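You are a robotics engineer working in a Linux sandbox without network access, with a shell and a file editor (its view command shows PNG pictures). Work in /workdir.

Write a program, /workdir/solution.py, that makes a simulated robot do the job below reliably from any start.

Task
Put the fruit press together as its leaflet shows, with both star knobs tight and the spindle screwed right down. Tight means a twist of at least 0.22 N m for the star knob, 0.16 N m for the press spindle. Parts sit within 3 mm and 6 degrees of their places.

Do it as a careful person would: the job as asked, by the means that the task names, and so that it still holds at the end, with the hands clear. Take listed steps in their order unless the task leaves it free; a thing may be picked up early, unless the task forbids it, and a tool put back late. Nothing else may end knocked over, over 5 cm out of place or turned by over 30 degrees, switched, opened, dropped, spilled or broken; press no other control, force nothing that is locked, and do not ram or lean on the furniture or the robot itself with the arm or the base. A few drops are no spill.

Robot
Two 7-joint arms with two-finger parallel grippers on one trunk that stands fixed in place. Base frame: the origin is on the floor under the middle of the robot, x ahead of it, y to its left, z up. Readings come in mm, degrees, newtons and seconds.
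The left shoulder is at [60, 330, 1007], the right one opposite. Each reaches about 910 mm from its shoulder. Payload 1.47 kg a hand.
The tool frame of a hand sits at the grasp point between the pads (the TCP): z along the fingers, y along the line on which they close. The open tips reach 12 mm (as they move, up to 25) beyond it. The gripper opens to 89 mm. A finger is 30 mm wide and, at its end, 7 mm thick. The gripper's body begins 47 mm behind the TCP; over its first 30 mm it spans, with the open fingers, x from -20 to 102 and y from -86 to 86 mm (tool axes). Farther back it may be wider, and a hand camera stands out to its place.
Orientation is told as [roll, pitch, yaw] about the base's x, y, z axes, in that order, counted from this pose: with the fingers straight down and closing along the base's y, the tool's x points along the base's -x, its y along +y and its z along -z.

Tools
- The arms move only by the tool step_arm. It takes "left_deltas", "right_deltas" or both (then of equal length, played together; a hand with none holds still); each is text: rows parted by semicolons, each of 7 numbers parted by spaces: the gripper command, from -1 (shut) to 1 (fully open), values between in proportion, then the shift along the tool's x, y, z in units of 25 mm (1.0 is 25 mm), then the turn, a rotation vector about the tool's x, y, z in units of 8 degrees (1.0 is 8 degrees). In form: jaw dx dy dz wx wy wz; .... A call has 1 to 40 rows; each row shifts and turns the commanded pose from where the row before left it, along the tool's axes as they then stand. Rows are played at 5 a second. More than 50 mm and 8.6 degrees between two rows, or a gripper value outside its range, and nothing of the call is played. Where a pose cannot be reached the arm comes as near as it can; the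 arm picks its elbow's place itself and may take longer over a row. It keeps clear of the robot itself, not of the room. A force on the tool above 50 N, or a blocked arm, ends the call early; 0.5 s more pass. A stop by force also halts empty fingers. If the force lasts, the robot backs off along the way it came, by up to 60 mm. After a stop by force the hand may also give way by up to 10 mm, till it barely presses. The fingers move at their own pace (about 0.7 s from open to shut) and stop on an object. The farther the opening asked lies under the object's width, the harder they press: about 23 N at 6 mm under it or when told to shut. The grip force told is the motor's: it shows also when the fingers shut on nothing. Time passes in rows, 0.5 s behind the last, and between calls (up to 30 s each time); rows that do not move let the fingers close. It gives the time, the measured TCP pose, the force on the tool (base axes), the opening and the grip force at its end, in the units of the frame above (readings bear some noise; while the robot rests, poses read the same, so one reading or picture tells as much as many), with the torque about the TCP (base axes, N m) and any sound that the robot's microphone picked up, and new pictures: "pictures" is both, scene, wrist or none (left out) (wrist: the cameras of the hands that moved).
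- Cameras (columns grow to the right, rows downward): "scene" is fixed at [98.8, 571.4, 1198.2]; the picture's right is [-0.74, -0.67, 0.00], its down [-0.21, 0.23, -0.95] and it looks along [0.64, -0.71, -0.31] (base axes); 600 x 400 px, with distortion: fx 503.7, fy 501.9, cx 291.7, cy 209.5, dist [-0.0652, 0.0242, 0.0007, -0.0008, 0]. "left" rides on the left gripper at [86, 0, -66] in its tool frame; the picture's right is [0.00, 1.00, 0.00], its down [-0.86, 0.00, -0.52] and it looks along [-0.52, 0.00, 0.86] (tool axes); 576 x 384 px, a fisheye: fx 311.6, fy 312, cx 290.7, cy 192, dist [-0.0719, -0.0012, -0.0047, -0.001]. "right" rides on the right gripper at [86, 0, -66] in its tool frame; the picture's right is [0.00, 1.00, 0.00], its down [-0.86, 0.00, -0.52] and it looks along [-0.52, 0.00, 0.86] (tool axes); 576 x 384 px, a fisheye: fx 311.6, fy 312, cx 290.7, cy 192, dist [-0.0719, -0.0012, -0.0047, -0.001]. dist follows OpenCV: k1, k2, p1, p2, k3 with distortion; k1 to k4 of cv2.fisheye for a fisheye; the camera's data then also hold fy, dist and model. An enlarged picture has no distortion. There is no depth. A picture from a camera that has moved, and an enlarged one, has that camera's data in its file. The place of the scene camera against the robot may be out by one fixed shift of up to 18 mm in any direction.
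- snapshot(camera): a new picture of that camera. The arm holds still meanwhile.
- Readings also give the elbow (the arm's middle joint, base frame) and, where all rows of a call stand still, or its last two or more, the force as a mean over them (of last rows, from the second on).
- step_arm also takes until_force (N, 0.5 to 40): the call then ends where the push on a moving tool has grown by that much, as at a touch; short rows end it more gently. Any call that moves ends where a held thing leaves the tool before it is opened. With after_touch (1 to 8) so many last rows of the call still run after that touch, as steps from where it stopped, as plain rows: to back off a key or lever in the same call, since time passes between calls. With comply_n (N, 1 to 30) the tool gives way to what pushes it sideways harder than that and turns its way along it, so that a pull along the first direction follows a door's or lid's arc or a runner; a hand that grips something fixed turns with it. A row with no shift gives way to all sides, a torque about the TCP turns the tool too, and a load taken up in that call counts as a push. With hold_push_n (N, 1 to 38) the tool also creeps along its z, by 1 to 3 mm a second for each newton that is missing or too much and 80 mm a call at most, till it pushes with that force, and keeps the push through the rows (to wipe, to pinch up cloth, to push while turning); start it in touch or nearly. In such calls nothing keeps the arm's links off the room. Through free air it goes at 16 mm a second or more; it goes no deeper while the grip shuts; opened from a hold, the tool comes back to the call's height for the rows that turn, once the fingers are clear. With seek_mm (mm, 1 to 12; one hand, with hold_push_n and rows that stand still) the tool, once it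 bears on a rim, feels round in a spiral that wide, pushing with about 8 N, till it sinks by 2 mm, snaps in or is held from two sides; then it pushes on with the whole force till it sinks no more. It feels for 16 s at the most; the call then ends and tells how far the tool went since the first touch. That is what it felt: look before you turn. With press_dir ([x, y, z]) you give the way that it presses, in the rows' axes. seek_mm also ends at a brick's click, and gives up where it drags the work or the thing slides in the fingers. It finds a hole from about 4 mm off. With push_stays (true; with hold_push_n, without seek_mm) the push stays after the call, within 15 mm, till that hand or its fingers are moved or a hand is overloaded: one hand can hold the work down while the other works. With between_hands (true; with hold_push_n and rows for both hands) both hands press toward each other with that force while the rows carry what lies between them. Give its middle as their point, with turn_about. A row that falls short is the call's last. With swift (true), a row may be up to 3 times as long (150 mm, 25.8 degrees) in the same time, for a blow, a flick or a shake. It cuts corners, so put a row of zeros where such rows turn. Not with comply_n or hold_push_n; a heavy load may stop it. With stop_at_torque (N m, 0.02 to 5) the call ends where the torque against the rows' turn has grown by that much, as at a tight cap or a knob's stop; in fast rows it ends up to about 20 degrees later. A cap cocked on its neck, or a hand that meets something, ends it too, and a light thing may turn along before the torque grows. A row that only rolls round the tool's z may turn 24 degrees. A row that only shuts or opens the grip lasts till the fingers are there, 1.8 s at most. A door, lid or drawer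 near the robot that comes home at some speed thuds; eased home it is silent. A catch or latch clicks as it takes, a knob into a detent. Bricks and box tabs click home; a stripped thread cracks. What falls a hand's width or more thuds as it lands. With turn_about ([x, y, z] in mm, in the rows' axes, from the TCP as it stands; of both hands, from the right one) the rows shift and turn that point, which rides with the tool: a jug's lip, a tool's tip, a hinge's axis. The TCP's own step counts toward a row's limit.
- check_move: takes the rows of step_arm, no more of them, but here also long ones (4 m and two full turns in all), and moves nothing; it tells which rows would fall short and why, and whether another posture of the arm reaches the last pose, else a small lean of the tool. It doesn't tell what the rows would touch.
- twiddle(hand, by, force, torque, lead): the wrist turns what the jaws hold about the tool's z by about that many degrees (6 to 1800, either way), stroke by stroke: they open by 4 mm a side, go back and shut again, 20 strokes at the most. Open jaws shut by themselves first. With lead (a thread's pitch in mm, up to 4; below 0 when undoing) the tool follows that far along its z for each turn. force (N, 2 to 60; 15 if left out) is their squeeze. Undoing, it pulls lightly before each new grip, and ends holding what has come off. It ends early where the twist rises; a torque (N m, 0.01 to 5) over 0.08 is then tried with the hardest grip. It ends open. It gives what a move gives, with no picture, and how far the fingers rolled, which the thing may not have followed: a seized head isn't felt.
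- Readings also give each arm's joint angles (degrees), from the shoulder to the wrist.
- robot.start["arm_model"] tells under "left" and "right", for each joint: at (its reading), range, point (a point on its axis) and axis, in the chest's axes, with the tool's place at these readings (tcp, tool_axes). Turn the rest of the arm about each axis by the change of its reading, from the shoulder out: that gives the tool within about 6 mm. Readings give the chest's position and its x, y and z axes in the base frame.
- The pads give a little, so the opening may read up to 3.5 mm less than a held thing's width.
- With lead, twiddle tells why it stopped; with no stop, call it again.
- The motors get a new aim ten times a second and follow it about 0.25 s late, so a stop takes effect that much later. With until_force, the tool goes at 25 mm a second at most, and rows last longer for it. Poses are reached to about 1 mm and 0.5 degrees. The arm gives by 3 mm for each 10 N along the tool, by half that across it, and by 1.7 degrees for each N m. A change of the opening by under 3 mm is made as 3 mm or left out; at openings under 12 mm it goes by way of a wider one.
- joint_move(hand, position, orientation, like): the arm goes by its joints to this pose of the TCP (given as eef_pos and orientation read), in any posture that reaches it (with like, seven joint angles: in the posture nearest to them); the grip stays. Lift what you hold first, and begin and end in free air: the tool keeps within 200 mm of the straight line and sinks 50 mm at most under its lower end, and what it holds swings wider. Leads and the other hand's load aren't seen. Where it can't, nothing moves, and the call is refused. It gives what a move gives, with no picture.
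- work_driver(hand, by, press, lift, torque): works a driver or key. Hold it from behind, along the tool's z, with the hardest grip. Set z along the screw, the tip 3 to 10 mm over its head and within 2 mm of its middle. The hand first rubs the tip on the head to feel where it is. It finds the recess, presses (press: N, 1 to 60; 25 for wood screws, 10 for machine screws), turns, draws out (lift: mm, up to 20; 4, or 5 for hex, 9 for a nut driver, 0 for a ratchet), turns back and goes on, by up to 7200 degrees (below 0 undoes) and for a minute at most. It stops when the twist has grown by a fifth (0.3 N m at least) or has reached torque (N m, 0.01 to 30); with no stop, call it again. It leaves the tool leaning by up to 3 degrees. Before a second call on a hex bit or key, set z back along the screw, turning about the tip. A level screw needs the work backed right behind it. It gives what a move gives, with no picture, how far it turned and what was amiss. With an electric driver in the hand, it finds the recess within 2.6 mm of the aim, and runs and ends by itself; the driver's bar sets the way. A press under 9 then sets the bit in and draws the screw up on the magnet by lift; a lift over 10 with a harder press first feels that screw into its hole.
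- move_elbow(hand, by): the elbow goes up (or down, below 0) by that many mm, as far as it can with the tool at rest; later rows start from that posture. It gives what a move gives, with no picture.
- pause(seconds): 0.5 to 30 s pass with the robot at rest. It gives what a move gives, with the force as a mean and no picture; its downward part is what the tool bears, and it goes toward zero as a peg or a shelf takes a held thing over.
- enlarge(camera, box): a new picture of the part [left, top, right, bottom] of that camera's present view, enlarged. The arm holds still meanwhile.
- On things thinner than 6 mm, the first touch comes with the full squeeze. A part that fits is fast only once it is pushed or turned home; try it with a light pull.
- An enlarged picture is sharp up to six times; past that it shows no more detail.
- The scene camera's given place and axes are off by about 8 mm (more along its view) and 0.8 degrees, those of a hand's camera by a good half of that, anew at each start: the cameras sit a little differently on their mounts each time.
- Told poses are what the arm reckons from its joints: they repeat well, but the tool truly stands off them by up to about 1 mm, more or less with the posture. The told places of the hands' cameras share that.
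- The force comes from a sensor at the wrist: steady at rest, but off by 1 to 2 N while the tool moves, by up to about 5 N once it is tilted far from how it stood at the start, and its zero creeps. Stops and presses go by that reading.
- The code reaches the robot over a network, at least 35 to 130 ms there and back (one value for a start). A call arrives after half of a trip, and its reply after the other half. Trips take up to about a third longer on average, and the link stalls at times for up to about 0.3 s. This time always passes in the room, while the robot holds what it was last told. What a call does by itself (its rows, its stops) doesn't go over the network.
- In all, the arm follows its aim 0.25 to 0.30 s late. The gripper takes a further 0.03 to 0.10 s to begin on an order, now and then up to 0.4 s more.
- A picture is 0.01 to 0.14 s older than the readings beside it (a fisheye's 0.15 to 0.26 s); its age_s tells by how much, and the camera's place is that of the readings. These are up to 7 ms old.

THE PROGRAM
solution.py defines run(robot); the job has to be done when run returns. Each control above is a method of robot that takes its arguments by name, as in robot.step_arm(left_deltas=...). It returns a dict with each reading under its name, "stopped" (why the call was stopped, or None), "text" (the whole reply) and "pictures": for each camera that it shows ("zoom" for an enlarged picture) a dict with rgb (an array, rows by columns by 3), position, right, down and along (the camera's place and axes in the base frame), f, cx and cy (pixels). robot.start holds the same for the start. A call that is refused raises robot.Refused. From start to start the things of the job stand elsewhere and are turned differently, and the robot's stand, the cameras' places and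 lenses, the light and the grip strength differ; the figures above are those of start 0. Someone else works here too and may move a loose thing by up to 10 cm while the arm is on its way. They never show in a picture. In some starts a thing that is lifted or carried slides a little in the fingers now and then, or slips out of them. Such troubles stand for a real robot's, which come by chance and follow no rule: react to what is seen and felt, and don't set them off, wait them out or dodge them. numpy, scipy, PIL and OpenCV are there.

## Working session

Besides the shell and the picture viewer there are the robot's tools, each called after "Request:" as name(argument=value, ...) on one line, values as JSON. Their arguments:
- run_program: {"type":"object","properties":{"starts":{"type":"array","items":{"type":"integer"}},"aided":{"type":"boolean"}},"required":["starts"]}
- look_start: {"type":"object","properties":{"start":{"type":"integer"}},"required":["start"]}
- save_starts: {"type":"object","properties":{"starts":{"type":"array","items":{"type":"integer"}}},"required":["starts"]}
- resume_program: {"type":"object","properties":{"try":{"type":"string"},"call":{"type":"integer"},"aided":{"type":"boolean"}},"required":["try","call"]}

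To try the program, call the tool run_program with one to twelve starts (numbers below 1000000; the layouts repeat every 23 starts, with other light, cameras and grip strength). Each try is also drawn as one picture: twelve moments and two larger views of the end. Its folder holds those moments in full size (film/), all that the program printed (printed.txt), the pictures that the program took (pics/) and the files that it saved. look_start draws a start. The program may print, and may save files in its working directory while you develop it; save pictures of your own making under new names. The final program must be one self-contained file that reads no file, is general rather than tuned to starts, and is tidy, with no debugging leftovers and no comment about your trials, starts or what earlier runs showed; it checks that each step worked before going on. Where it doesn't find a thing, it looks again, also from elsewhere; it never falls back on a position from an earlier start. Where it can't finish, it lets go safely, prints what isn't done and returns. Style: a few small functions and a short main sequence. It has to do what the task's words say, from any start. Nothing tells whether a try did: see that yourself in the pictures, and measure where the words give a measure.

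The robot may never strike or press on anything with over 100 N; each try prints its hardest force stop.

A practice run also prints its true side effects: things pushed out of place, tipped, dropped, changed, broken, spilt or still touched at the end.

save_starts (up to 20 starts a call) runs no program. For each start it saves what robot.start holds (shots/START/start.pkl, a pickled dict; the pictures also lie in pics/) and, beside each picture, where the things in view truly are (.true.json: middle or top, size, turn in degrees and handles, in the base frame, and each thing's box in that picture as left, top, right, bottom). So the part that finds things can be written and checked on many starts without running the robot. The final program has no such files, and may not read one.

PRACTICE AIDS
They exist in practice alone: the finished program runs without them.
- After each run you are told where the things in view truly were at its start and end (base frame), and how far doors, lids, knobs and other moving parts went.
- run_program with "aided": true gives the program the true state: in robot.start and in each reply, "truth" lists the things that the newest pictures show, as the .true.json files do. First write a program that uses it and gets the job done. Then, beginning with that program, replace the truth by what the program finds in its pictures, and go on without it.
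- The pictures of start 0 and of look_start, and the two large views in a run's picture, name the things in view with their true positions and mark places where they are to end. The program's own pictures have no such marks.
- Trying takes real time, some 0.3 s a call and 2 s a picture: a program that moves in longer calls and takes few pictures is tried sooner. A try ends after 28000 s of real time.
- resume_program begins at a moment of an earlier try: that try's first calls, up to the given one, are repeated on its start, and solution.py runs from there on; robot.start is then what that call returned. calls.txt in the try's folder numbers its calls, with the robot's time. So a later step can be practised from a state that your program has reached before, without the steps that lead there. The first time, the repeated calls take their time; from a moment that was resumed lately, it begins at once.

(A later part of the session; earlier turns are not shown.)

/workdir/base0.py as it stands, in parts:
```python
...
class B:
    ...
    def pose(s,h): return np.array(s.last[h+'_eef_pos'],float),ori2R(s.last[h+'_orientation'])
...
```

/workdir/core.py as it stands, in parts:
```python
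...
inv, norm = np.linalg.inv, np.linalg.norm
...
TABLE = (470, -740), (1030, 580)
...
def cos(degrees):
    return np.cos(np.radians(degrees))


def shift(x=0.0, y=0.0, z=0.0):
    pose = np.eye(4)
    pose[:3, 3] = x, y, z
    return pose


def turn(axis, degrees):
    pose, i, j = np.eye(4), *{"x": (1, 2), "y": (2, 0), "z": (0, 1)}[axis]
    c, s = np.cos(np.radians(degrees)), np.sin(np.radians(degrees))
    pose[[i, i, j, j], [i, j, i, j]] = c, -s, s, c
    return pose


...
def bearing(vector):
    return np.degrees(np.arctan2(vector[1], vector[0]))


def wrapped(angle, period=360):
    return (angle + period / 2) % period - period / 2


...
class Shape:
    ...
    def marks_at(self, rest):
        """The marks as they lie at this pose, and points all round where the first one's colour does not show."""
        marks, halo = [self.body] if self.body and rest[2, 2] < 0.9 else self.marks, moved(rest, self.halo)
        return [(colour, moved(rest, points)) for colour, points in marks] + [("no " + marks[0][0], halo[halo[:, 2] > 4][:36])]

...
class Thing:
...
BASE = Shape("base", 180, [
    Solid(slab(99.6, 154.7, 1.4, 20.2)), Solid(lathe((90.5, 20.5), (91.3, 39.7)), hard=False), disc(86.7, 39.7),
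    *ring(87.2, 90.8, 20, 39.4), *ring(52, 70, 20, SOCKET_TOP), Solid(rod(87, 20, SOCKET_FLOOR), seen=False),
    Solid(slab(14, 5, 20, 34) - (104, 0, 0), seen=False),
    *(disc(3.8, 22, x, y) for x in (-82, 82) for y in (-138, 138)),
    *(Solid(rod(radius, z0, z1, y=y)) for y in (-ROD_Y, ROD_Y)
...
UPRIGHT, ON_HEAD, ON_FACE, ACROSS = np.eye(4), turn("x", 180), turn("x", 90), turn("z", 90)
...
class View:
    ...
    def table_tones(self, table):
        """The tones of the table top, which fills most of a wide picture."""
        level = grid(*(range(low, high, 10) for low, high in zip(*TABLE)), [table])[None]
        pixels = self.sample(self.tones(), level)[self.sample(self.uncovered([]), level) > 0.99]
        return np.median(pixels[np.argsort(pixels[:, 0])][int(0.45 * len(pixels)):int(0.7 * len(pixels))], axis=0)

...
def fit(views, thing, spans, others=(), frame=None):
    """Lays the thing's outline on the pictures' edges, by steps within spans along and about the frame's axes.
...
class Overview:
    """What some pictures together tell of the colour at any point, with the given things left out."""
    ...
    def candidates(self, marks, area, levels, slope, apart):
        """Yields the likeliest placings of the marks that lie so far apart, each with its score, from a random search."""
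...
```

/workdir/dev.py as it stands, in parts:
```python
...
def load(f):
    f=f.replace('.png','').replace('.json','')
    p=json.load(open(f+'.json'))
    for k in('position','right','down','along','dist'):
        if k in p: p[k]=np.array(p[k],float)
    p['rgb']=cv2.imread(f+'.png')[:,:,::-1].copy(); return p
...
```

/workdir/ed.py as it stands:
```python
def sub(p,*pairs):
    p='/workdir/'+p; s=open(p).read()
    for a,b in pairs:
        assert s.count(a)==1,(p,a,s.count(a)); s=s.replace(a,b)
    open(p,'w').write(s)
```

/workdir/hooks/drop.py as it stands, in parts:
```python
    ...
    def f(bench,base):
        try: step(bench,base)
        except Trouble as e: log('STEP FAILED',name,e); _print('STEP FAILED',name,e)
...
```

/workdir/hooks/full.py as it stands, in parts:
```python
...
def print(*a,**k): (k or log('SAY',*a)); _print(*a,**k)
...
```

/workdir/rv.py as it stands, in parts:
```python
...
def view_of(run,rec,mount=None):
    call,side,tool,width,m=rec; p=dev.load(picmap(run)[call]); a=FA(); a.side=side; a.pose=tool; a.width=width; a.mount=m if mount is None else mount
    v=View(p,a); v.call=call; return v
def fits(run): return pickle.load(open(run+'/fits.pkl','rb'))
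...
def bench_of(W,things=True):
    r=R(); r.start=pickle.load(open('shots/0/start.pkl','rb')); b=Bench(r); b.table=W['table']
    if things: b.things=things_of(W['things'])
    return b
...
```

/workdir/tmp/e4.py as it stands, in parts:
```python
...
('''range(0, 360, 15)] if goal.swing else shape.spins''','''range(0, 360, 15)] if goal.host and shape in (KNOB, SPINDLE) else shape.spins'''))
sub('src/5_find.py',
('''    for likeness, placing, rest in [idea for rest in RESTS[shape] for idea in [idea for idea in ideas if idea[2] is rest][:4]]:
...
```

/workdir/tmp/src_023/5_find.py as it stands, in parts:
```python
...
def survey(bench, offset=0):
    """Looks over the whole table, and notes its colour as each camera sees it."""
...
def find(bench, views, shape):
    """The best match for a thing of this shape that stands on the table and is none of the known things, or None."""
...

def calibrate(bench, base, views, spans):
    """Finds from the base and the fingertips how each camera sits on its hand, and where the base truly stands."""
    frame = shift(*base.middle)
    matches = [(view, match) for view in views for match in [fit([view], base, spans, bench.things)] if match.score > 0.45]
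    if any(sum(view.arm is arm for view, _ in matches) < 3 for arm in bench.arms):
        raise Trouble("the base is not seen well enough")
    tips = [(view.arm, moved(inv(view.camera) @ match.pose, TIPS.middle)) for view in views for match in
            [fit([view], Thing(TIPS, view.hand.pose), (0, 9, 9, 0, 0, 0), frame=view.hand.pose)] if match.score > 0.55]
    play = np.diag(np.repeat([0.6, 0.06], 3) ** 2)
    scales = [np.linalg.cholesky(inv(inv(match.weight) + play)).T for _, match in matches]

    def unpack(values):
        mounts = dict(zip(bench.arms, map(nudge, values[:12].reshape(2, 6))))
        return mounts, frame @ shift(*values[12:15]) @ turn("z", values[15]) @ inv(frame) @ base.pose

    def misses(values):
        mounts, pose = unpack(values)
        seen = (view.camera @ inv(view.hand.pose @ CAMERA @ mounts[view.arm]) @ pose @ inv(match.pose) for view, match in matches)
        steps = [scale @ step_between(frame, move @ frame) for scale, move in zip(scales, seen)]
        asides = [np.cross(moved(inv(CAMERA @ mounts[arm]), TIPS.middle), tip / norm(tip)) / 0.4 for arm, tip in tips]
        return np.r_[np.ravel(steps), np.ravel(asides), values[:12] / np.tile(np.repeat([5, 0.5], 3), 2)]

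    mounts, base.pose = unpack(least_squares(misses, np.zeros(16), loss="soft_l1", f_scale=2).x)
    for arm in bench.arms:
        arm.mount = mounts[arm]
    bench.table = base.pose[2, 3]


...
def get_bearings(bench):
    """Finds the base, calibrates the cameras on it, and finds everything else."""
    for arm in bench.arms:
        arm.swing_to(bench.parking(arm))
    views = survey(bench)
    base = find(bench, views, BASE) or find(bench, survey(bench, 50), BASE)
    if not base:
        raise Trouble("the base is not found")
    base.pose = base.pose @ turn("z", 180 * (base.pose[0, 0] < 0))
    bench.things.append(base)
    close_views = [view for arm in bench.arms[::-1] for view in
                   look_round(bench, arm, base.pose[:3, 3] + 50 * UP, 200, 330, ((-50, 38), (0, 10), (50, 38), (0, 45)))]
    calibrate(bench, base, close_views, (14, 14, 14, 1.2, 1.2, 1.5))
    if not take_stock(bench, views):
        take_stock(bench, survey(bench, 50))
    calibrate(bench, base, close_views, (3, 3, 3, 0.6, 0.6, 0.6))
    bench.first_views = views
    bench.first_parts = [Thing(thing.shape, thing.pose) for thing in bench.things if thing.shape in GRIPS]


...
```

```bash
cd /workdir; export OMP_NUM_THREADS=1 OPENBLAS_NUM_THREADS=1; cat ba.py | head -40; cat dev.py | head -40; cat hooks/spy.py | head -120
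```

```text
"""offline: fits shape dimensions, thing poses and camera mounts to many views"""
from core import *
import pickle, dev, time, scipy.sparse as sp, scipy.sparse.linalg as spl
from cal2 import tile
class FA: pass
def mkview(l,mount=None):
    a=FA(); a.side=l['hand']; a.load=None; Arm.read(a,l['read']); a.mount=np.eye(4) if mount is None else mount; return View(l['pic'],a)
def draw(v,things,others=(),box=None,scale=1):
    im=np.ascontiguousarray(cv2.resize((255*(v.rgb/255.)**.75).astype(np.uint8),None,fx=scale,fy=scale,interpolation=cv2.INTER_CUBIC))
    for t in things:
        P,N,s=v.outline(t,[o for o in others if o is not t],count=120)
        for u in (v.project(P)+.5)*scale-.5: cv2.circle(im,(int(u[0]*16),int(u[1]*16)),14,(0,255,0),-1,cv2.LINE_AA,4)
    return im
def crop(v,things,others=(),size=400,margin=1.15):
    u=np.vstack([v.project(moved(t.pose,t.shape.points)) for t in things]); c=(u.min(0)+u.max(0))/2; h=min(np.ptp(u,axis=0).max()/2*margin+4,288)
    s=size/2/h; im=draw(v,things,others,scale=s); c=c*s
    return cv2.warpAffine(im,np.array([[1,0,round(size/2-c[0])],[0,1,round(size/2-c[1])]],float),(size,size))
def tagged(v,thing,others,step=3.):
    """outline points as (solid, i, j, t)"""
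    out=[]
    for k,s in enumerate(thing.shape.solids):
        if not s.seen: continue
        C=moved(thing.pose,s.corners); U=v.project(C); idx=cv2.convexHull(U.astype(np.float32),returnPoints=False)[:,0]
        acc=0
        for i,j in zip(idx,np.roll(idx,-1)):
            d=U[j]-U[i]; L=norm(d)
            if L<1e-6 or L>3000: continue
            for m in np.arange(-acc%step,L,step): out.append((k,i,j,m/L,d[1]/L,-d[0]/L))
            acc+=L
    out=np.array(out); P=pts(thing.shape,out); W=moved(thing.pose,P)
    ok=~v.hidden(W,[v.hand,thing,*others])
    return out[ok]
def pts(shape,tags):
    off=np.cumsum([0]+[len(s.corners) for s in shape.solids]); C=np.vstack([s.corners for s in shape.solids])
    k=off[tags[:,0].astype(int)]; a=C[k+tags[:,1].astype(int)]; b=C[k+tags[:,2].astype(int)]
    return a+tags[:,3:4]*(b-a)
def bundle(make,dims,obs,poses,pose_sig,mounts,mount_sig,view_sig=(.6,.6,.6,.06,.06,.06),dim_sig=3.,rounds=(3,2,2,1.5,1.5),verbose=True):
    """obs: list of (view, posekey, mountkey, others)"""
    names=list(dims); th=np.array([dims[n] for n in names],float); th0=th.copy(); n=len(th)
    pk=list(poses); mk=list(mounts); X=np.zeros(6*(len(pk)+len(mk)+len(obs)))
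import json,cv2,numpy as np
np.set_printoptions(precision=2,suppress=True,linewidth=200)
def load(f):
    f=f.replace('.png','').replace('.json','')
    p=json.load(open(f+'.json'))
    for k in('position','right','down','along','dist'):
        if k in p: p[k]=np.array(p[k],float)
    p['rgb']=cv2.imread(f+'.png')[:,:,::-1].copy(); return p
def ray(p,u):
    x=(u[0]-p['cx'])/p['f']; y=(u[1]-p['cy'])/p.get('fy',p['f'])
    if p.get('model')=='fisheye':
        x,y=cv2.fisheye.undistortPoints(np.array([[[x,y]]]),np.eye(3),p['dist'])[0,0]
    d=p['right']*x+p['down']*y+p['along']; return d/np.linalg.norm(d)
def onz(p,u,z):
    d=ray(p,u); return p['position']+d*(z-p['position'][2])/d[2]
def tri(obs):
    A=np.zeros((3,3));b=np.zeros(3)
    for p,u in obs:
        d=ray(p,u);M=np.eye(3)-np.outer(d,d);A+=M;b+=M@p['position']
    return np.linalg.solve(A,b)
import pickle
from scipy.spatial.transform import Rotation as Rot
from scipy.optimize import least_squares
from base0 import project, ori2R, lean
def corrected(p,c):
    q=dict(p); A=np.stack([p['right'],p['down'],p['along']],1)
    q['position']=p['position']+A@c[:3]; A=A@Rot.from_rotvec(np.radians(c[3:6])).as_matrix()
    q['right'],q['down'],q['along']=A.T; return q
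def ortho(p,x0,x1,y0,y1,z,s):
    X,Y=np.meshgrid(np.arange(x1,x0,-1/s),np.arange(y1,y0,-1/s),indexing='ij')
    u=project(p,np.stack([X.ravel(),Y.ravel(),np.full(X.size,z)],1)).reshape(*X.shape,2).astype(np.float32)
    return cv2.remap(p['rgb'],u[...,0],u[...,1],cv2.INTER_CUBIC)
def show(name,img): cv2.imwrite('/workdir/tmp/'+name+'.png',np.ascontiguousarray(img[:,:,::-1]))
import pickle, time, os, sys, traceback, json
SHAPES={s.name:s for s in(BASE,STAVE,RACK,HOOP,PLATE,SLEEVE,BEAM,KNOB,SPINDLE,STAND,LEAFLET)}
LOGF=None; FITS=[]; CALL=[0]; PICS={}
def log(*a):
    global LOGF
    if LOGF is None: LOGF=open('log.txt','w')
    print('[%d]'%CALL[0],*a,file=LOGF,flush=True)
def r1(v,n=1): return '['+' '.join('%.*f'%(n,x) for x in np.ravel(v))+']'
class Spy:
    def __init__(s,r): s.r=r; s.start=r.start; s.Refused=r.Refused; s.last=r.start
    def __getattr__(s,n):
        def f(**k):
            CALL[0]+=1
            try: r=getattr(s.r,n)(**k)
            except s.r.Refused as e: log('REFUSED',n,e); CALL[0]-=1; raise
            if 'left_eef_pos' in r: s.last=r
            if n=='enlarge': r['pictures']['zoom']['call']=CALL[0]; s.truth=r.get('truth')
            elif n in('step_arm','joint_move','pause','twiddle'):
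                for side in('left','right'):
                    if side+'_deltas' in k or k.get('hand')==side:
                        known=('time','chest','left_','right_','left joints','right joints')
                        extra=[l for l in r['text'].split('\n') if not l.startswith(known) and not l.startswith('truth')]
                        log('   ',side[0],'t%.0f'%r['time'],len(k.get(side+'_deltas','').split(';')),{a:b for a,b in k.items() if 'deltas' not in a and n=='step_arm' and a!='press_dir'} or '',r1(r[side+'_eef_pos']),r1(r[side+'_orientation']),'F',r1(r[side+'_wrist_force']),'T',r1(r[side+'_wrist_torque'],2),'w',r[side+'_width'],'j',r1(r[side+'_joint angles'],0),*extra)
            return r
        return f
_View=View.__init__
def _vi(s,picture,arm): _View(s,picture,arm); s.call=picture.get('call'); s.width=arm.width; s.tool=arm.pose
View.__init__=_vi
def dumpthings(things): return [(t.shape.name,t.pose,t.fitted) for t in things]
_fit=fit
def fit(views,thing,spans,others=(),frame=None):
    t=time.time(); m=_fit(views,thing,spans,others,frame); F=shift(*thing.middle) if frame is None else frame
    step=step_between(F,m.pose@inv(thing.pose)@F)
    if len(views)==1 or m.score>.4: log('  fit',thing.shape.name,'pics',views[0].call,len(views),'at',r1(m.pose[:3,3]),'step',r1(step),'of',r1(spans,0),'score %.2f share %.2f'%(m.score,m.share),'%.1fs'%(time.time()-t))
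    FITS.append(dict(views=[(v.call,v.arm.side,v.tool,v.width,v.arm.mount) for v in views],shape=thing.shape.name,before=thing.pose,after=m.pose,spans=spans,frame=frame,others=dumpthings(o for o in others if o is not thing),score=m.score,share=m.share))
    return m
def save(bench,name=None):
    pickle.dump(dict(things=dumpthings(bench.things),table=bench.table,call=CALL[0],active=bench.active and bench.active.side,
        arms={a.side:dict(mount=a.mount,opening=a.opening,shoulder=a.shoulder,lens=a.lens if name else None) for a in bench.arms}),open(name or 'state_%d.pkl'%CALL[0],'wb'))
    pickle.dump(FITS,open('fits.pkl','wb'))
def inventory(bench):
    return ' '.join('%s(%.0f,%.0f|%.0f%s)'%(t.shape.name[-5:],*t.pose[:2,3],bearing(t.pose[:,0]),'L'*int(not is_upright(t.pose))) for t in bench.things if t.shape is not STAVE)
```

```bash
cd /workdir; export OMP_NUM_THREADS=1 OPENBLAS_NUM_THREADS=1; cat > t52.py <<'EOF'
from rv import *
import sys,core
for run in sorted(glob.glob('runs/02[1-3]_*'))[int(sys.argv[1])::2]:
    F=fits(run); 
    if F[0]['shape']!='base': print(run,'no base fit first',F[0]['shape']); continue
    V=[view_of(run,r) for r in F[0]['views']]
    b=bench_of(dict(table=740.),False); out=''
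    for side in('right','left'):
        vs=[v for v in V if v.arm.side==side]; tt=np.median([v.table_tones(740.) for v in vs],axis=0)
        for v in vs: v.arm.table_tones=tt
        ov=Overview(vs,[]); out+=' | '+side[0]
        for lk,pl in itertools.islice(ov.candidates(BASE.marks_at(UPRIGHT),TABLE,[740.]*2,0,20),2):
            if lk>.33:
                m=fit(vs,Thing(BASE,pl),(15,15,0,0,0,9)); out+='  L%.2f S%.2f h%.1f (%.0f,%.0f,%.1f)'%(lk,m.score,m.share,m.pose[0,3]-725,m.pose[1,3],wrapped(2*bearing(m.pose[:,0]))/2)
    print(run[9:],V[0].call,out,flush=True)
EOF
(python t52.py 0 > tmp/a.txt 2>&1 &  python t52.py 1 > tmp/b.txt 2>&1; wait); cat tmp/a.txt tmp/b.txt
```

```text
start31 4  | r  L0.80 S0.90 h1.0 (3,-52,0.0)  L0.80 S0.90 h1.0 (3,-52,0.0) | l  L0.79 S0.72 h1.0 (1,-48,-0.2)  L0.77 S0.72 h1.0 (1,-48,-0.2)
start34 4  | r  L0.78 S0.87 h1.0 (-5,-98,0.4)  L0.78 S0.88 h1.0 (-5,-98,0.4) | l  L0.78 S0.86 h0.9 (-4,-99,0.3)  L0.69 S0.86 h0.9 (-4,-100,0.4)
start39 4  | r  L0.81 S0.64 h1.0 (-7,-5,-0.0)  L0.75 S0.64 h1.0 (-7,-5,-0.2) | l  L0.81 S0.54 h1.0 (-2,12,1.4)  L0.68 S0.49 h1.0 (-3,9,-3.8)
start49 4  | r  L0.81 S0.90 h1.0 (-0,-154,0.1)  L0.75 S0.92 h1.0 (-0,-154,0.1) | l  L0.81 S0.67 h0.9 (-3,-143,-0.5)  L0.76 S0.67 h0.9 (-3,-143,-0.5)
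start54 4  | r  L0.79 S0.84 h1.0 (-10,-41,0.5)  L0.78 S0.84 h1.0 (-10,-41,0.5) | l  L0.80 S0.88 h1.0 (-4,-59,0.0)  L0.79 S0.87 h1.0 (-4,-59,0.1)
start58 4  | r  L0.77 S0.67 h1.0 (-3,-107,-0.1)  L0.75 S0.66 h1.0 (-3,-107,-0.1) | l  L0.73 S0.76 h0.9 (6,-106,0.6)  L0.69 S0.76 h0.9 (6,-106,0.6)
start23 4  | r  L0.79 S0.81 h1.0 (-6,-192,0.2)  L0.79 S0.80 h1.0 (-6,-192,0.2) | l  L0.75 S0.84 h0.7 (-4,-197,-0.0)  L0.70 S0.85 h0.7 (-4,-197,-0.1)
start25 4  | r  L0.78 S0.85 h1.0 (3,-94,0.0)  L0.75 S0.85 h1.0 (3,-94,-0.0) | l  L0.78 S0.63 h0.9 (0,-92,-0.3)  L0.74 S0.65 h0.9 (0,-92,-0.2)
start28 4  | r  L0.81 S0.92 h1.0 (-1,-198,0.1)  L0.80 S0.91 h1.0 (-1,-198,0.0) | l  L0.68 S0.87 h0.6 (-0,-206,0.4)  L0.66 S0.88 h0.6 (-0,-206,0.4)
start32 4  | r  L0.80 S0.88 h1.0 (-3,-58,-0.1)  L0.79 S0.89 h1.0 (-3,-58,-0.1) | l  L0.80 S0.76 h1.0 (2,-54,0.1)  L0.78 S0.76 h1.0 (2,-54,0.1)
start38 4  | r  L0.79 S0.90 h1.0 (3,5,-0.2)  L0.79 S0.90 h1.0 (3,5,-0.2) | l  L0.79 S0.62 h1.0 (-6,0,-0.0)  L0.78 S0.62 h1.0 (-6,0,-0.0)
start41 4  | r  L0.77 S0.62 h1.0 (3,-108,0.1)  L0.76 S0.60 h1.0 (3,-107,0.1) | l  L0.80 S0.61 h0.9 (-0,-94,-0.6)  L0.74 S0.62 h0.9 (-0,-94,-0.7)
start33 4  | r  L0.72 S0.64 h1.0 (-4,3,0.4)  L0.71 S0.65 h1.0 (-4,3,0.5) | l  L0.77 S0.85 h1.0 (-7,-2,-0.1)  L0.77 S0.85 h1.0 (-7,-2,-0.2)
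start37 8  | r  L0.80 S0.79 h1.0 (-1,-1,-0.1)  L0.79 S0.79 h1.0 (-1,-1,-0.2) | l  L0.81 S0.66 h1.0 (4,-3,0.0)  L0.80 S0.68 h1.0 (5,-5,0.1)
start42 4  | r  L0.79 S0.84 h1.0 (4,-101,-0.2)  L0.76 S0.85 h1.0 (4,-101,-0.2) | l  L0.80 S0.85 h0.9 (1,-107,0.1)  L0.75 S0.87 h0.9 (1,-107,0.1)
start53 4  | r  L0.76 S0.64 h1.0 (-2,-136,-0.5)  L0.75 S0.63 h1.0 (-3,-135,-0.3) | l  L0.78 S0.82 h0.8 (-3,-149,0.0)  L0.74 S0.82 h0.8 (-3,-149,0.0)
start56 4  | r  L0.76 S0.87 h1.0 (5,5,-0.4)  L0.75 S0.87 h1.0 (5,5,-0.4) | l  L0.81 S0.65 h1.0 (-0,8,0.3)  L0.79 S0.66 h1.0 (-0,8,0.2)
start60 4  | r  L0.79 S0.86 h1.0 (2,4,-0.3)  L0.79 S0.86 h1.0 (2,4,-0.3) | l  L0.81 S0.77 h1.0 (3,6,0.4)  L0.79 S0.75 h1.0 (3,6,0.3)
start24 4  | r  L0.81 S0.63 h1.0 (1,-110,-0.1)  L0.79 S0.63 h1.0 (1,-108,0.1) | l  L0.80 S0.90 h0.9 (-1,-99,0.2)  L0.77 S0.90 h0.9 (-1,-99,0.2)
start27 4  | r  L0.73 S0.87 h1.0 (-2,-51,0.3)  L0.73 S0.86 h1.0 (-2,-51,0.3) | l  L0.78 S0.80 h1.0 (4,-58,0.0)  L0.75 S0.79 h1.0 (4,-58,-0.0)
start29 4  | r  L0.81 S0.56 h1.0 (4,-105,0.3)  L0.77 S0.59 h1.0 (4,-104,0.4) | l  L0.80 S0.69 h0.9 (-2,-91,-0.6)  L0.77 S0.69 h0.9 (-2,-92,-0.5)
start36 4  | r  L0.77 S0.91 h1.0 (0,-48,0.1)  L0.75 S0.90 h1.0 (0,-48,0.1) | l  L0.77 S0.82 h1.0 (1,-55,0.5)  L0.77 S0.81 h1.0 (1,-55,0.5)
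start40 8  | r  L0.76 S0.66 h1.0 (5,-109,-0.1)  L0.72 S0.64 h1.0 (4,-109,-0.3) | l  L0.74 S0.68 h0.9 (1,-98,0.3)  L0.70 S0.70 h0.9 (0,-98,0.1)
start62 4  | r  L0.77 S0.81 h1.0 (1,-1,0.3)  L0.76 S0.83 h1.0 (1,-1,0.3) | l  L0.81 S0.73 h1.0 (-5,-1,0.1)  L0.79 S0.73 h1.0 (-5,-1,0.1)
```

```bash
cd /workdir; export OMP_NUM_THREADS=1 OPENBLAS_NUM_THREADS=1; for r in runs/02[1-3]_*; do echo -n "$(basename $r): "; grep -a "fit base.* of \[14 14" $r/log.txt | sed 's/.*step \[\([^ ]*\) \([^ ]*\) \([^ ]*\) .*score \([0-9.]*\).*/\4(\1,\2,\3)/' | sed 's/\.[0-9]\([,)]\)/\1/g' | tr '\n' ' '; echo; done
```

```text
021_start31: 0.91(-4,-1,-5) 0.88(-3,-1,-5) 0.93(-1,-0,-5) 0.91(-1,-1,-5) 0.92(0,-2,0) 0.91(1,0,-0) 0.92(-1,2,-0) 0.92(0,0,0) 
021_start33: 0.95(2,4,-5) 0.94(0,0,-3) 0.91(2,-1,-5) 0.93(1,1,-5) 0.94(7,4,-7) 0.92(1,3,-7) 0.93(3,0,-7) 0.92(2,5,-6) 
021_start34: 0.94(3,2,-2) 0.93(0,0,-1) 0.93(3,-1,-1) 0.94(2,0,-1) 0.94(3,0,-1) 0.94(2,-0,-1) 0.95(3,-1,-1) 0.94(2,-0,-1) 
021_start37: 0.95(1,1,6) 0.95(1,0,5) 0.95(-1,2,5) 0.94(0,1,5) 0.97(0,4,-4) 0.94(-3,2,-4) 0.96(-4,0,-5) 0.95(-3,2,-4) 
021_start39: 0.96(6,1,-11) 0.94(2,4,-11) 0.96(3,5,-11) 0.93(4,4,-11) 0.94(2,6,-9) 0.93(-2,1,-9) 0.96(0,-1,-11) 0.94(-2,3,-10) 
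021_start42: 0.89(-7,7,-1) 0.92(-6,2,0) 0.89(-2,0,-0) 0.92(-7,1,-0) 0.90(-1,0,0) 0.91(1,3,-0) 0.84(1,7,0) 0.90(1,4,0) 
022_start49: 0.94(1,3,-10) 0.96(0,2,-9) 0.94(1,4,-10) 0.95(2,6,-11) 0.93(-2,-0,2) 0.92(2,-0,1) 0.88(4,1,1) 0.94(1,0,2) 
022_start53: 0.86(0,-13,-8) 0.87(-0,-13,-6) 0.92(1,-14,-5) 0.90(1,-13,-5) 0.90(4,-4,6) 0.96(-2,-6,6) 0.89(-9,-13,6) 0.89(-3,-6,6) 
022_start54: 0.94(-2,12,-1) 0.89(-2,3,0) 0.93(3,-0,-1) 0.91(-1,4,0) 0.93(0,18,0) 0.91(-4,12,2) 0.93(-4,4,0) 0.92(-5,13,1) 
022_start56: 0.88(2,-6,-3) 0.90(-1,-1,-4) 0.91(-4,-1,-4) 0.92(0,-2,-4) 0.90(3,-2,-2) 0.91(-2,0,-3) 0.91(-7,-0,-2) 0.93(-2,1,-2) 
022_start58: 0.91(-3,6,2) 0.89(-2,2,3) 0.94(-2,4,5) 0.90(-1,5,4) 0.90(-3,2,-7) 0.89(-2,2,-8) 0.83(0,5,-8) 0.90(-2,5,-7) 
022_start60: 0.92(0,-5,-4) 0.95(-0,-3,-4) 0.93(-1,-2,-4) 0.96(-0,-3,-4) 0.92(-2,-0,1) 0.94(-5,-2,0) 0.93(-6,-5,-0) 0.90(-5,-2,0) 
023_start23: 0.89(6,-4,-3) 0.93(0,-6,-2) 0.94(0,-8,-4) 0.92(3,-4,-2) 0.91(4,1,3) 0.94(0,-2,6) 0.89(-2,-11,3) 0.91(-1,-2,4) 
023_start24: 0.96(0,3,1) 0.96(-1,1,1) 0.96(-2,-1,1) 0.95(-1,2,1) 0.92(1,-8,-5) 0.94(5,-5,-7) 0.88(7,1,-6) 0.92(6,-4,-6) 
023_start25: 0.91(0,-6,-7) 0.92(-1,-4,-7) 0.91(-1,-3,-9) 0.91(0,-2,-8) 0.91(0,-3,2) 0.93(-1,-3,2) 0.90(-3,-5,1) 0.91(-2,-1,3) 
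023_start27: 0.93(-4,0,2) 0.91(-0,-0,1) 0.94(1,3,2) 0.91(-1,-0,2) 0.91(-1,4,-3) 0.92(-2,4,-4) 0.92(-0,4,-4) 0.92(-2,5,-3) 
023_start28: 0.93(-2,2,2) 0.96(-4,-3,4) 0.95(-3,-5,4) 0.95(-2,-1,4) 0.94(0,-0,-1) 0.94(-0,-2,-1) 0.92(1,-5,-3) 0.92(-0,-1,-1) 
023_start29: 
023_start32: 0.94(-1,5,6) 0.91(1,3,5) 0.92(0,4,5) 0.94(1,6,6) 0.94(-4,1,0) 0.90(2,-2,1) 0.86(6,0,0) 0.92(1,-0,1) 
023_start36: 0.94(-3,1,-5) 0.93(-3,-2,-2) 0.91(-1,-4,-3) 0.91(-3,-1,-3) 0.92(1,0,-1) 0.95(-1,-0,-1) 0.93(-2,-1,-2) 0.93(-1,0,-1) 
023_start38: 0.96(-5,-3,-11) 0.93(-5,-6,-9) 0.96(0,-9,-11) 0.96(-4,-7,-10) 0.93(3,2,0) 0.94(-0,2,0) 0.95(-3,-1,0) 0.93(-0,3,1) 
023_start40: 0.93(-6,8,-7) 0.94(-6,7,-7) 0.93(-2,6,-7) 0.92(-5,6,-6) 0.91(-1,2,-8) 0.93(0,6,-10) 0.88(1,12,-8) 0.92(1,6,-9) 
023_start41: 0.89(-3,6,-8) 0.91(-3,6,-8) 0.92(-0,6,-7) 0.91(-2,5,-7) 0.90(1,-0,-8) 0.89(2,3,-11) 0.83(4,9,-10) 0.88(4,4,-10) 
023_start62: 0.91(4,9,6) 0.93(-1,5,10) 0.93(-7,0,7) 0.94(-1,8,8) 0.92(4,-0,-4) 0.90(4,1,-4) 0.90(1,5,-3) 0.89(4,3,-3) 
```

```bash
cd /workdir; export OMP_NUM_THREADS=1 OPENBLAS_NUM_THREADS=1; cat > t53.py <<'EOF'
from rv import *
import sys,core
rng=np.random.default_rng(int(sys.argv[1]))
for run in sorted(glob.glob('runs/02[1-3]_*'))[int(sys.argv[1])::2]:
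    F=[f for f in fits(run) if f['shape']=='base' and len(f['views'])==1 and f['spans'][0]==14]
    if not F: continue
    yc=round(F[0]['after'][1,3]/50)*50; a=rng.uniform(0,360); P=shift(725+17*cos(a),yc+17*cos(a-90),740)@turn('z',rng.choice([-1.4,1.4]))
    out=''
    for spans in((14,14,14,1.2,1.2,1.5),(22,22,18,1.2,1.2,2)):
        t=time.time(); ms=[fit([view_of(run,f['views'][0])],Thing(BASE,P),spans) for f in F]
        out+=' | '+' '.join('%.2f%s'%(m.score,'*'*int(norm(m.pose[:3,3]-f['after'][:3,3])>2.5)) for m,f in zip(ms,F))+' %.0fs'%(time.time()-t)
    print(run[9:],out,flush=True)
EOF
(python t53.py 0 > tmp/a.txt 2>&1 &  python t53.py 1 > tmp/b.txt 2>&1; wait); cat tmp/a.txt tmp/b.txt
```

```text
start31  | 0.92 0.90 0.94 0.92 0.94 0.91 0.91 0.90 3s | 0.93 0.90 0.94 0.91 0.93 0.91 0.92 0.93 3s
start34  | 0.95 0.94 0.94 0.94 0.95 0.95 0.95 0.93 3s | 0.94 0.94 0.94 0.95 0.95 0.94 0.94 0.94 3s
start39  | 0.95 0.95 0.95 0.94 0.94 0.94 0.96 0.96 3s | 0.96 0.96 0.95 0.94 0.94 0.96 0.95 0.94 3s
start49  | 0.93 0.96 0.95 0.94 0.92 0.91 0.87 0.94 3s | 0.93 0.93 0.94 0.93 0.92 0.92 0.87 0.93 3s
start54  | 0.93 0.89 0.91 0.92 0.92 0.93 0.91 0.92 3s | 0.95 0.88 0.93 0.91 0.93 0.91 0.92 0.92 3s
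start58  | 0.90 0.90 0.94 0.91 0.89 0.88 0.83 0.91 3s | 0.90 0.88 0.94 0.91 0.90 0.87 0.83 0.90 3s
start23  | 0.93 0.94 0.93 0.92 0.91 0.94 0.89 0.91 3s | 0.90 0.94 0.93 0.93 0.91 0.93 0.89 0.90 3s
start25  | 0.92 0.92 0.93 0.90 0.90 0.93 0.90 0.92 3s | 0.91 0.92 0.91 0.91 0.90 0.93 0.90 0.91 2s
start28  | 0.94 0.95 0.94 0.95 0.94 0.95 0.92 0.91 2s | 0.94 0.95 0.95 0.95 0.94 0.95 0.92 0.91 3s
start32  | 0.94 0.92 0.92 0.94 0.93 0.91 0.85 0.92 3s | 0.94 0.91 0.92 0.94 0.93 0.91 0.86 0.92 3s
start38  | 0.96 0.94 0.95 0.95 0.94 0.94 0.95 0.94 2s | 0.96 0.94 0.95 0.95 0.94 0.94 0.95 0.94 3s
start41  | 0.92 0.91 0.92 0.91 0.92 0.88 0.84 0.88 3s | 0.88 0.89 0.92 0.92 0.91 0.89 0.83 0.89 3s
start33  | 0.93 0.93 0.92 0.93 0.94 0.93 0.92 0.91 3s | 0.95 0.94 0.91 0.93 0.93 0.93 0.92 0.91 3s
start37  | 0.95 0.96 0.95 0.95 0.96 0.95 0.95 0.94 3s | 0.95 0.94 0.95 0.95 0.96 0.95 0.95 0.94 3s
start42  | 0.89 0.93 0.88 0.92 0.89 0.90 0.83 0.88 3s | 0.88 0.93 0.88 0.92 0.90 0.91 0.84 0.88 3s
start53  | 0.87 0.88 0.91 0.91 0.91 0.94 0.88 0.89 3s | 0.87 0.87 0.92 0.91 0.90 0.93 0.89 0.90 3s
start56  | 0.88 0.92 0.91 0.92 0.90 0.91 0.89 0.92 3s | 0.87 0.93 0.91 0.92 0.91 0.90 0.89 0.91 3s
start60  | 0.92 0.95 0.93 0.96 0.91 0.94 0.93 0.90 3s | 0.92 0.95 0.93 0.96 0.91 0.94 0.93 0.90 3s
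start24  | 0.97 0.96 0.96 0.95 0.91 0.94 0.89 0.92 3s | 0.97 0.96 0.96 0.96 0.93 0.93 0.89 0.92 2s
start27  | 0.93 0.92 0.92 0.91 0.93 0.93 0.93 0.93 2s | 0.93 0.93 0.92 0.90 0.93 0.94 0.93 0.91 2s
start36  | 0.93 0.93 0.90 0.89 0.91 0.95 0.94 0.93 2s | 0.94 0.93 0.91 0.92 0.91 0.94 0.93 0.93 2s
start40  | 0.93 0.92 0.93 0.92 0.93 0.92 0.89 0.92 2s | 0.93 0.95 0.93 0.93 0.91 0.93 0.86 0.93 3s
start62  | 0.90 0.93 0.93 0.94 0.92 0.90 0.90 0.89 3s | 0.90 0.93 0.93 0.94 0.92 0.90 0.89 0.89 3s
```

```bash
cd /workdir; export OMP_NUM_THREADS=1 OPENBLAS_NUM_THREADS=1; cat > tmp/e9.py <<'EOF'
from ed import sub
sub('src/5_find.py',
 ('''def calibrate(bench, base, views, spans):''','''def find_base(bench, views):
    """The base or None, from one hand's pictures at a time, as the cameras do not agree until they are calibrated."""
    return next(filter(None, (find(bench, [view for view in views if view.arm is arm], BASE) for arm in bench.arms)), None)


def calibrate(bench, base, views, spans):'''),
 ('find(bench, views, BASE) or find(bench, survey(bench, 50), BASE)','find_base(bench, views) or find_base(bench, survey(bench, 50))'),
 ('(14, 14, 14, 1.2, 1.2, 1.5)','(18, 18, 16, 1.2, 1.2, 2)'))
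EOF
PYTHONPATH=. python tmp/e9.py; python build.py spy full drop
cat > t54.py <<'EOF'
from rv import *
import sys,core
for run in sorted(glob.glob('runs/02[1-3]_*')):
    try: W=pickle.load(open(run+'/world.pkl','rb'))
    except Exception: continue
    F=[f for f in fits(run) if len(f['views'])>=6 and f['views'][-1][0]<=W['call'] and f['shape']!='base']
    out=''
    for n,p,_ in W['things']:
        if n in('base','stave'): continue
        s=[f['score'] for f in F if norm(f['after'][:3,3]-p[:3,3])<.01]
        out+=' %s %s'%(n[-5:],'%.2f'%s[0] if s else '--')
    print(run[9:],len(set(f['views'][0][0] for f in F)),out)
EOF
python t54.py
```

```text
start31 2  aflet 0.84  rack 0.83 hoop 0.96 plate 0.86 sbeam 0.89 indle 0.79 stand 0.88 leeve 0.80 leeve 0.81  knob 0.83  knob 0.79
start33 1  aflet 0.75  rack 0.89 hoop 0.94 plate 0.88 sbeam 0.95 indle 0.90 stand 0.93 leeve 0.90 leeve 0.81  knob 0.82  knob 0.83
start34 1  aflet 0.75  rack 0.86 hoop 0.97 plate 0.89 sbeam 0.92 indle 0.88 stand 0.88 leeve 0.86 leeve 0.85  knob 0.88  knob 0.84
start37 1  aflet 0.84  rack 0.89 hoop 0.99 plate 0.91 sbeam 0.91 indle 0.87 stand 0.96 leeve 0.85 leeve 0.85  knob 0.88  knob 0.84
start39 1  aflet 0.75  rack 0.86 hoop 0.98 plate 0.91 sbeam 0.96 indle 0.82 stand 0.89 leeve 0.90 leeve 0.80  knob 0.84  knob 0.82
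start42 1  aflet 0.77  rack 0.86 hoop 0.97 plate 0.88 sbeam 0.83 indle 0.79 stand 0.91 leeve 0.83 leeve 0.82  knob 0.83  knob 0.82
start49 1  aflet 0.79  rack 0.86 hoop 0.97 plate 0.93 sbeam 0.93 indle 0.64 stand 0.89 leeve 0.93 leeve 0.90  knob 0.83  knob 0.80
start53 1  aflet 0.77  rack 0.83 hoop 0.96 plate 0.86 sbeam 0.85 indle 0.78 stand 0.92 leeve 0.89 leeve 0.82  knob 0.88  knob 0.86
start54 1  aflet 0.83  rack 0.85 hoop 0.99 plate 0.90 sbeam 0.88 indle 0.79 stand 0.85 leeve 0.90 leeve 0.87  knob 0.85  knob 0.82
start56 1  aflet 0.77  rack 0.87 hoop 0.94 plate 0.88 sbeam 0.94 indle 0.88 stand 0.95 leeve 0.87 leeve 0.84  knob 0.85  knob 0.80
start58 1  aflet 0.76  rack 0.83 hoop 0.97 plate 0.80 sbeam 0.81 indle 0.89 stand 0.93 leeve 0.74 leeve 0.69  knob 0.84  knob 0.80
start60 1  aflet 0.80  rack 0.87 hoop 0.99 plate 0.88 sbeam 0.89 indle 0.79 stand 0.92 leeve 0.80 leeve 0.78  knob 0.84  knob 0.81
start23 1  aflet 0.74  rack 0.81 hoop 0.99 plate 0.86 sbeam 0.84 indle 0.79 stand 0.87 leeve 0.78 leeve 0.81  knob 0.87  knob 0.83
start24 1  aflet 0.80  rack 0.85 hoop 0.99 plate 0.90 sbeam 0.93 indle 0.86 stand 0.87 leeve 0.96 leeve 0.90  knob 0.86  knob 0.81
start25 1  aflet 0.75  rack 0.87 hoop 0.96 plate 0.88 sbeam 0.88 indle 0.88 stand 0.93 leeve 0.83 leeve 0.82  knob 0.87  knob 0.82
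start27 1  aflet 0.73  rack 0.85 hoop 0.98 plate 0.85 sbeam 0.92 indle 0.87 stand 0.83 leeve 0.92 leeve 0.79  knob 0.84  knob 0.82
start28 1  aflet 0.79  rack 0.84 hoop 0.98 plate 0.86 sbeam 0.97 indle 0.79 stand 0.91 leeve 0.82 leeve 0.79  knob 0.87  knob 0.83
start32 1  aflet 0.72  rack 0.86 hoop 0.98 plate 0.89 sbeam 0.87 indle 0.73 stand 0.87 leeve 0.94 leeve 0.86  knob 0.83  knob 0.83
start36 1  aflet 0.80  rack 0.85 hoop 0.96 plate 0.79 sbeam 0.87 indle 0.88 stand 0.82 leeve 0.83 leeve 0.77  knob 0.87  knob 0.87
start38 1  aflet 0.80  rack 0.84 hoop 0.99 plate 0.92 sbeam 0.97 indle 0.77 stand 0.91 leeve 0.78 leeve 0.80  knob 0.86  knob 0.87
start40 1  aflet 0.82  rack 0.91 hoop 0.97 plate 0.90 sbeam 0.96 indle 0.92 stand 0.95 leeve 0.82 leeve 0.80  knob 0.87  knob 0.87
start41 1  aflet 0.77  rack 0.86 hoop 0.98 plate 0.88 sbeam 0.90 indle 0.77 stand 0.91 leeve 0.79 leeve 0.75  knob 0.85  knob 0.86
start62 1  aflet 0.76  rack 0.85 hoop 0.96 plate 0.87 sbeam 0.87 indle 0.81 stand 0.90 leeve 0.81 leeve 0.76  knob 0.86  knob 0.82
```

```bash
cd /workdir; for s in 23 24 25 27 28 32 36 38 40 41 62; do echo "== $s"; grep -a -i "twist" runs/023_start$s/log.txt | cut -c1-60 | awk '{printf "%s ", $NF} END{print ""}' | cut -c1-260; grep -a "END\|SAY" runs/023_start$s/log.txt | cut -c1-120; done
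```

```text
== 23
0.108 0.110 0.137 0.103 0.102 0.151 0.111 0.084 0.106 0.137 0.119 0.144 0.151 0.158 0.165 0.144 0.167 0.183 0.157 0.191 0.163 0.074 0.188 0.179 0.161 0.152 0.153 0.151 0.127 0.127 0.131 0.117 0.150 0.147 0.106 0.079 0.154 0.125 0.113 0.160 0.157 0.146 0.124 0.
[644] SAY Trying again, as the star knob was missed
[878] END real 3399 rss 399 cpu 172
== 24
0.045 0.011 0.328 0.320 0.224 0.262 0.292 0.337 0.132 0.172 0.142 -0.035 0.232 0.327 0.314 0.557 0.006 -0.217 0.415 0.055 0.049 0.138 0.178 0.194 0.197 0.201 0.207 0.203 0.243 0.254 0.252 0.298 0.295 0.298 0.318 
[609] END real 2519 rss 392 cpu 125
== 25
0.045 0.026 0.332 0.290 0.265 0.441 0.037 -0.179 0.068 0.145 -0.019 -0.082 0.341 -0.032 -0.062 0.202 0.260 0.242 0.228 0.422 -0.008 0.041 0.116 0.244 
[233] SAY Trying again, as the hoop is not where it was
[622] END real 2647 rss 401 cpu 137
== 27
0.090 0.122 0.307 0.302 0.331 0.260 0.229 0.244 0.334 0.338 0.293 0.097 0.195 0.458 -0.024 -0.140 0.188 0.231 0.193 0.332 -0.054 0.038 0.077 0.129 0.109 0.155 0.169 0.172 0.180 0.200 
[611] END real 2562 rss 401 cpu 127
== 28
0.033 -0.128 0.338 0.111 0.010 0.071 0.156 0.386 0.012 0.034 0.241 0.205 0.295 0.110 0.051 0.183 0.179 0.154 0.013 -0.114 0.123 0.177 0.215 0.262 0.204 0.179 0.161 0.169 0.180 -0.000 0.150 0.246 0.243 0.240 0.265 0.238 0.191 0.173 0.157 0.059 0.166 0.195 0.196
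[212] SAY Trying again, as the stave slipped out of the fingers
[351] SAY Trying again, as the crossbeam slipped out of the fingers
[777] END real 3291 rss 415 cpu 197
== 32
0.013 -0.108 0.212 0.079 0.343 -0.048 -0.025 0.176 0.372 0.022 0.048 0.055 0.110 0.173 0.190 0.187 0.221 0.251 0.257 0.195 0.264 0.295 
[339] SAY Trying again, as the star knob is not where it was
[636] END real 2650 rss 397 cpu 154
== 36
0.046 -0.036 0.207 0.254 0.159 0.191 0.296 0.509 -0.035 -0.112 0.227 0.204 0.406 -0.016 0.012 0.074 0.100 0.153 0.166 0.177 0.195 0.205 0.211 0.221 0.238 
[93] SAY Trying again, as the stave slipped out of the fingers
[137] SAY Trying again, as the stave is not where it was
[408] SAY Trying again, as the pressing plate slipped out of the fingers
[762] END real 3188 rss 416 cpu 227
== 38
0.001 -0.188 0.360 0.144 0.108 0.148 0.157 0.158 0.133 0.118 0.163 0.165 0.153 0.127 0.126 0.118 0.116 0.117 0.105 0.151 0.135 0.164 0.173 0.144 0.096 0.131 0.141 0.137 0.128 0.126 0.136 0.146 0.123 0.127 0.136 0.201 0.161 0.147 0.175 0.167 0.165 0.166 0.134 0
[126] SAY Trying again, as the stave slipped out of the fingers
[914] END real 3302 rss 418 cpu 154
== 40
0.153 0.223 0.435 0.514 0.001 -0.147 0.142 0.341 -0.015 0.023 0.107 0.147 0.165 0.170 0.176 0.186 0.198 0.214 0.186 0.246 
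[572] END real 2497 rss 407 cpu 121
== 41
-0.048 -0.335 -0.046 0.047 0.062 0.133 0.062 0.195 0.128 0.100 0.055 0.051 0.182 0.226 0.114 0.160 0.134 0.169 0.138 0.359 0.025 -0.277 0.068 0.211 0.281 0.396 -0.084 -0.093 -0.024 0.042 0.059 0.058 0.082 0.106 0.109 0.109 0.143 0.144 0.145 0.166 
[567] SAY Trying again, as the spindle slipped out of the fingers
[655] END real 2889 rss 405 cpu 144
== 62
-0.069 -0.180 0.183 0.256 -0.046 -0.128 0.272 0.392 -0.060 -0.044 0.044 0.081 0.112 0.074 0.120 0.104 0.114 0.119 0.137 0.164 0.168 0.197 
[309] SAY Trying again, as the star knob is not where it was
[618] END real 2592 rss 400 cpu 153
```

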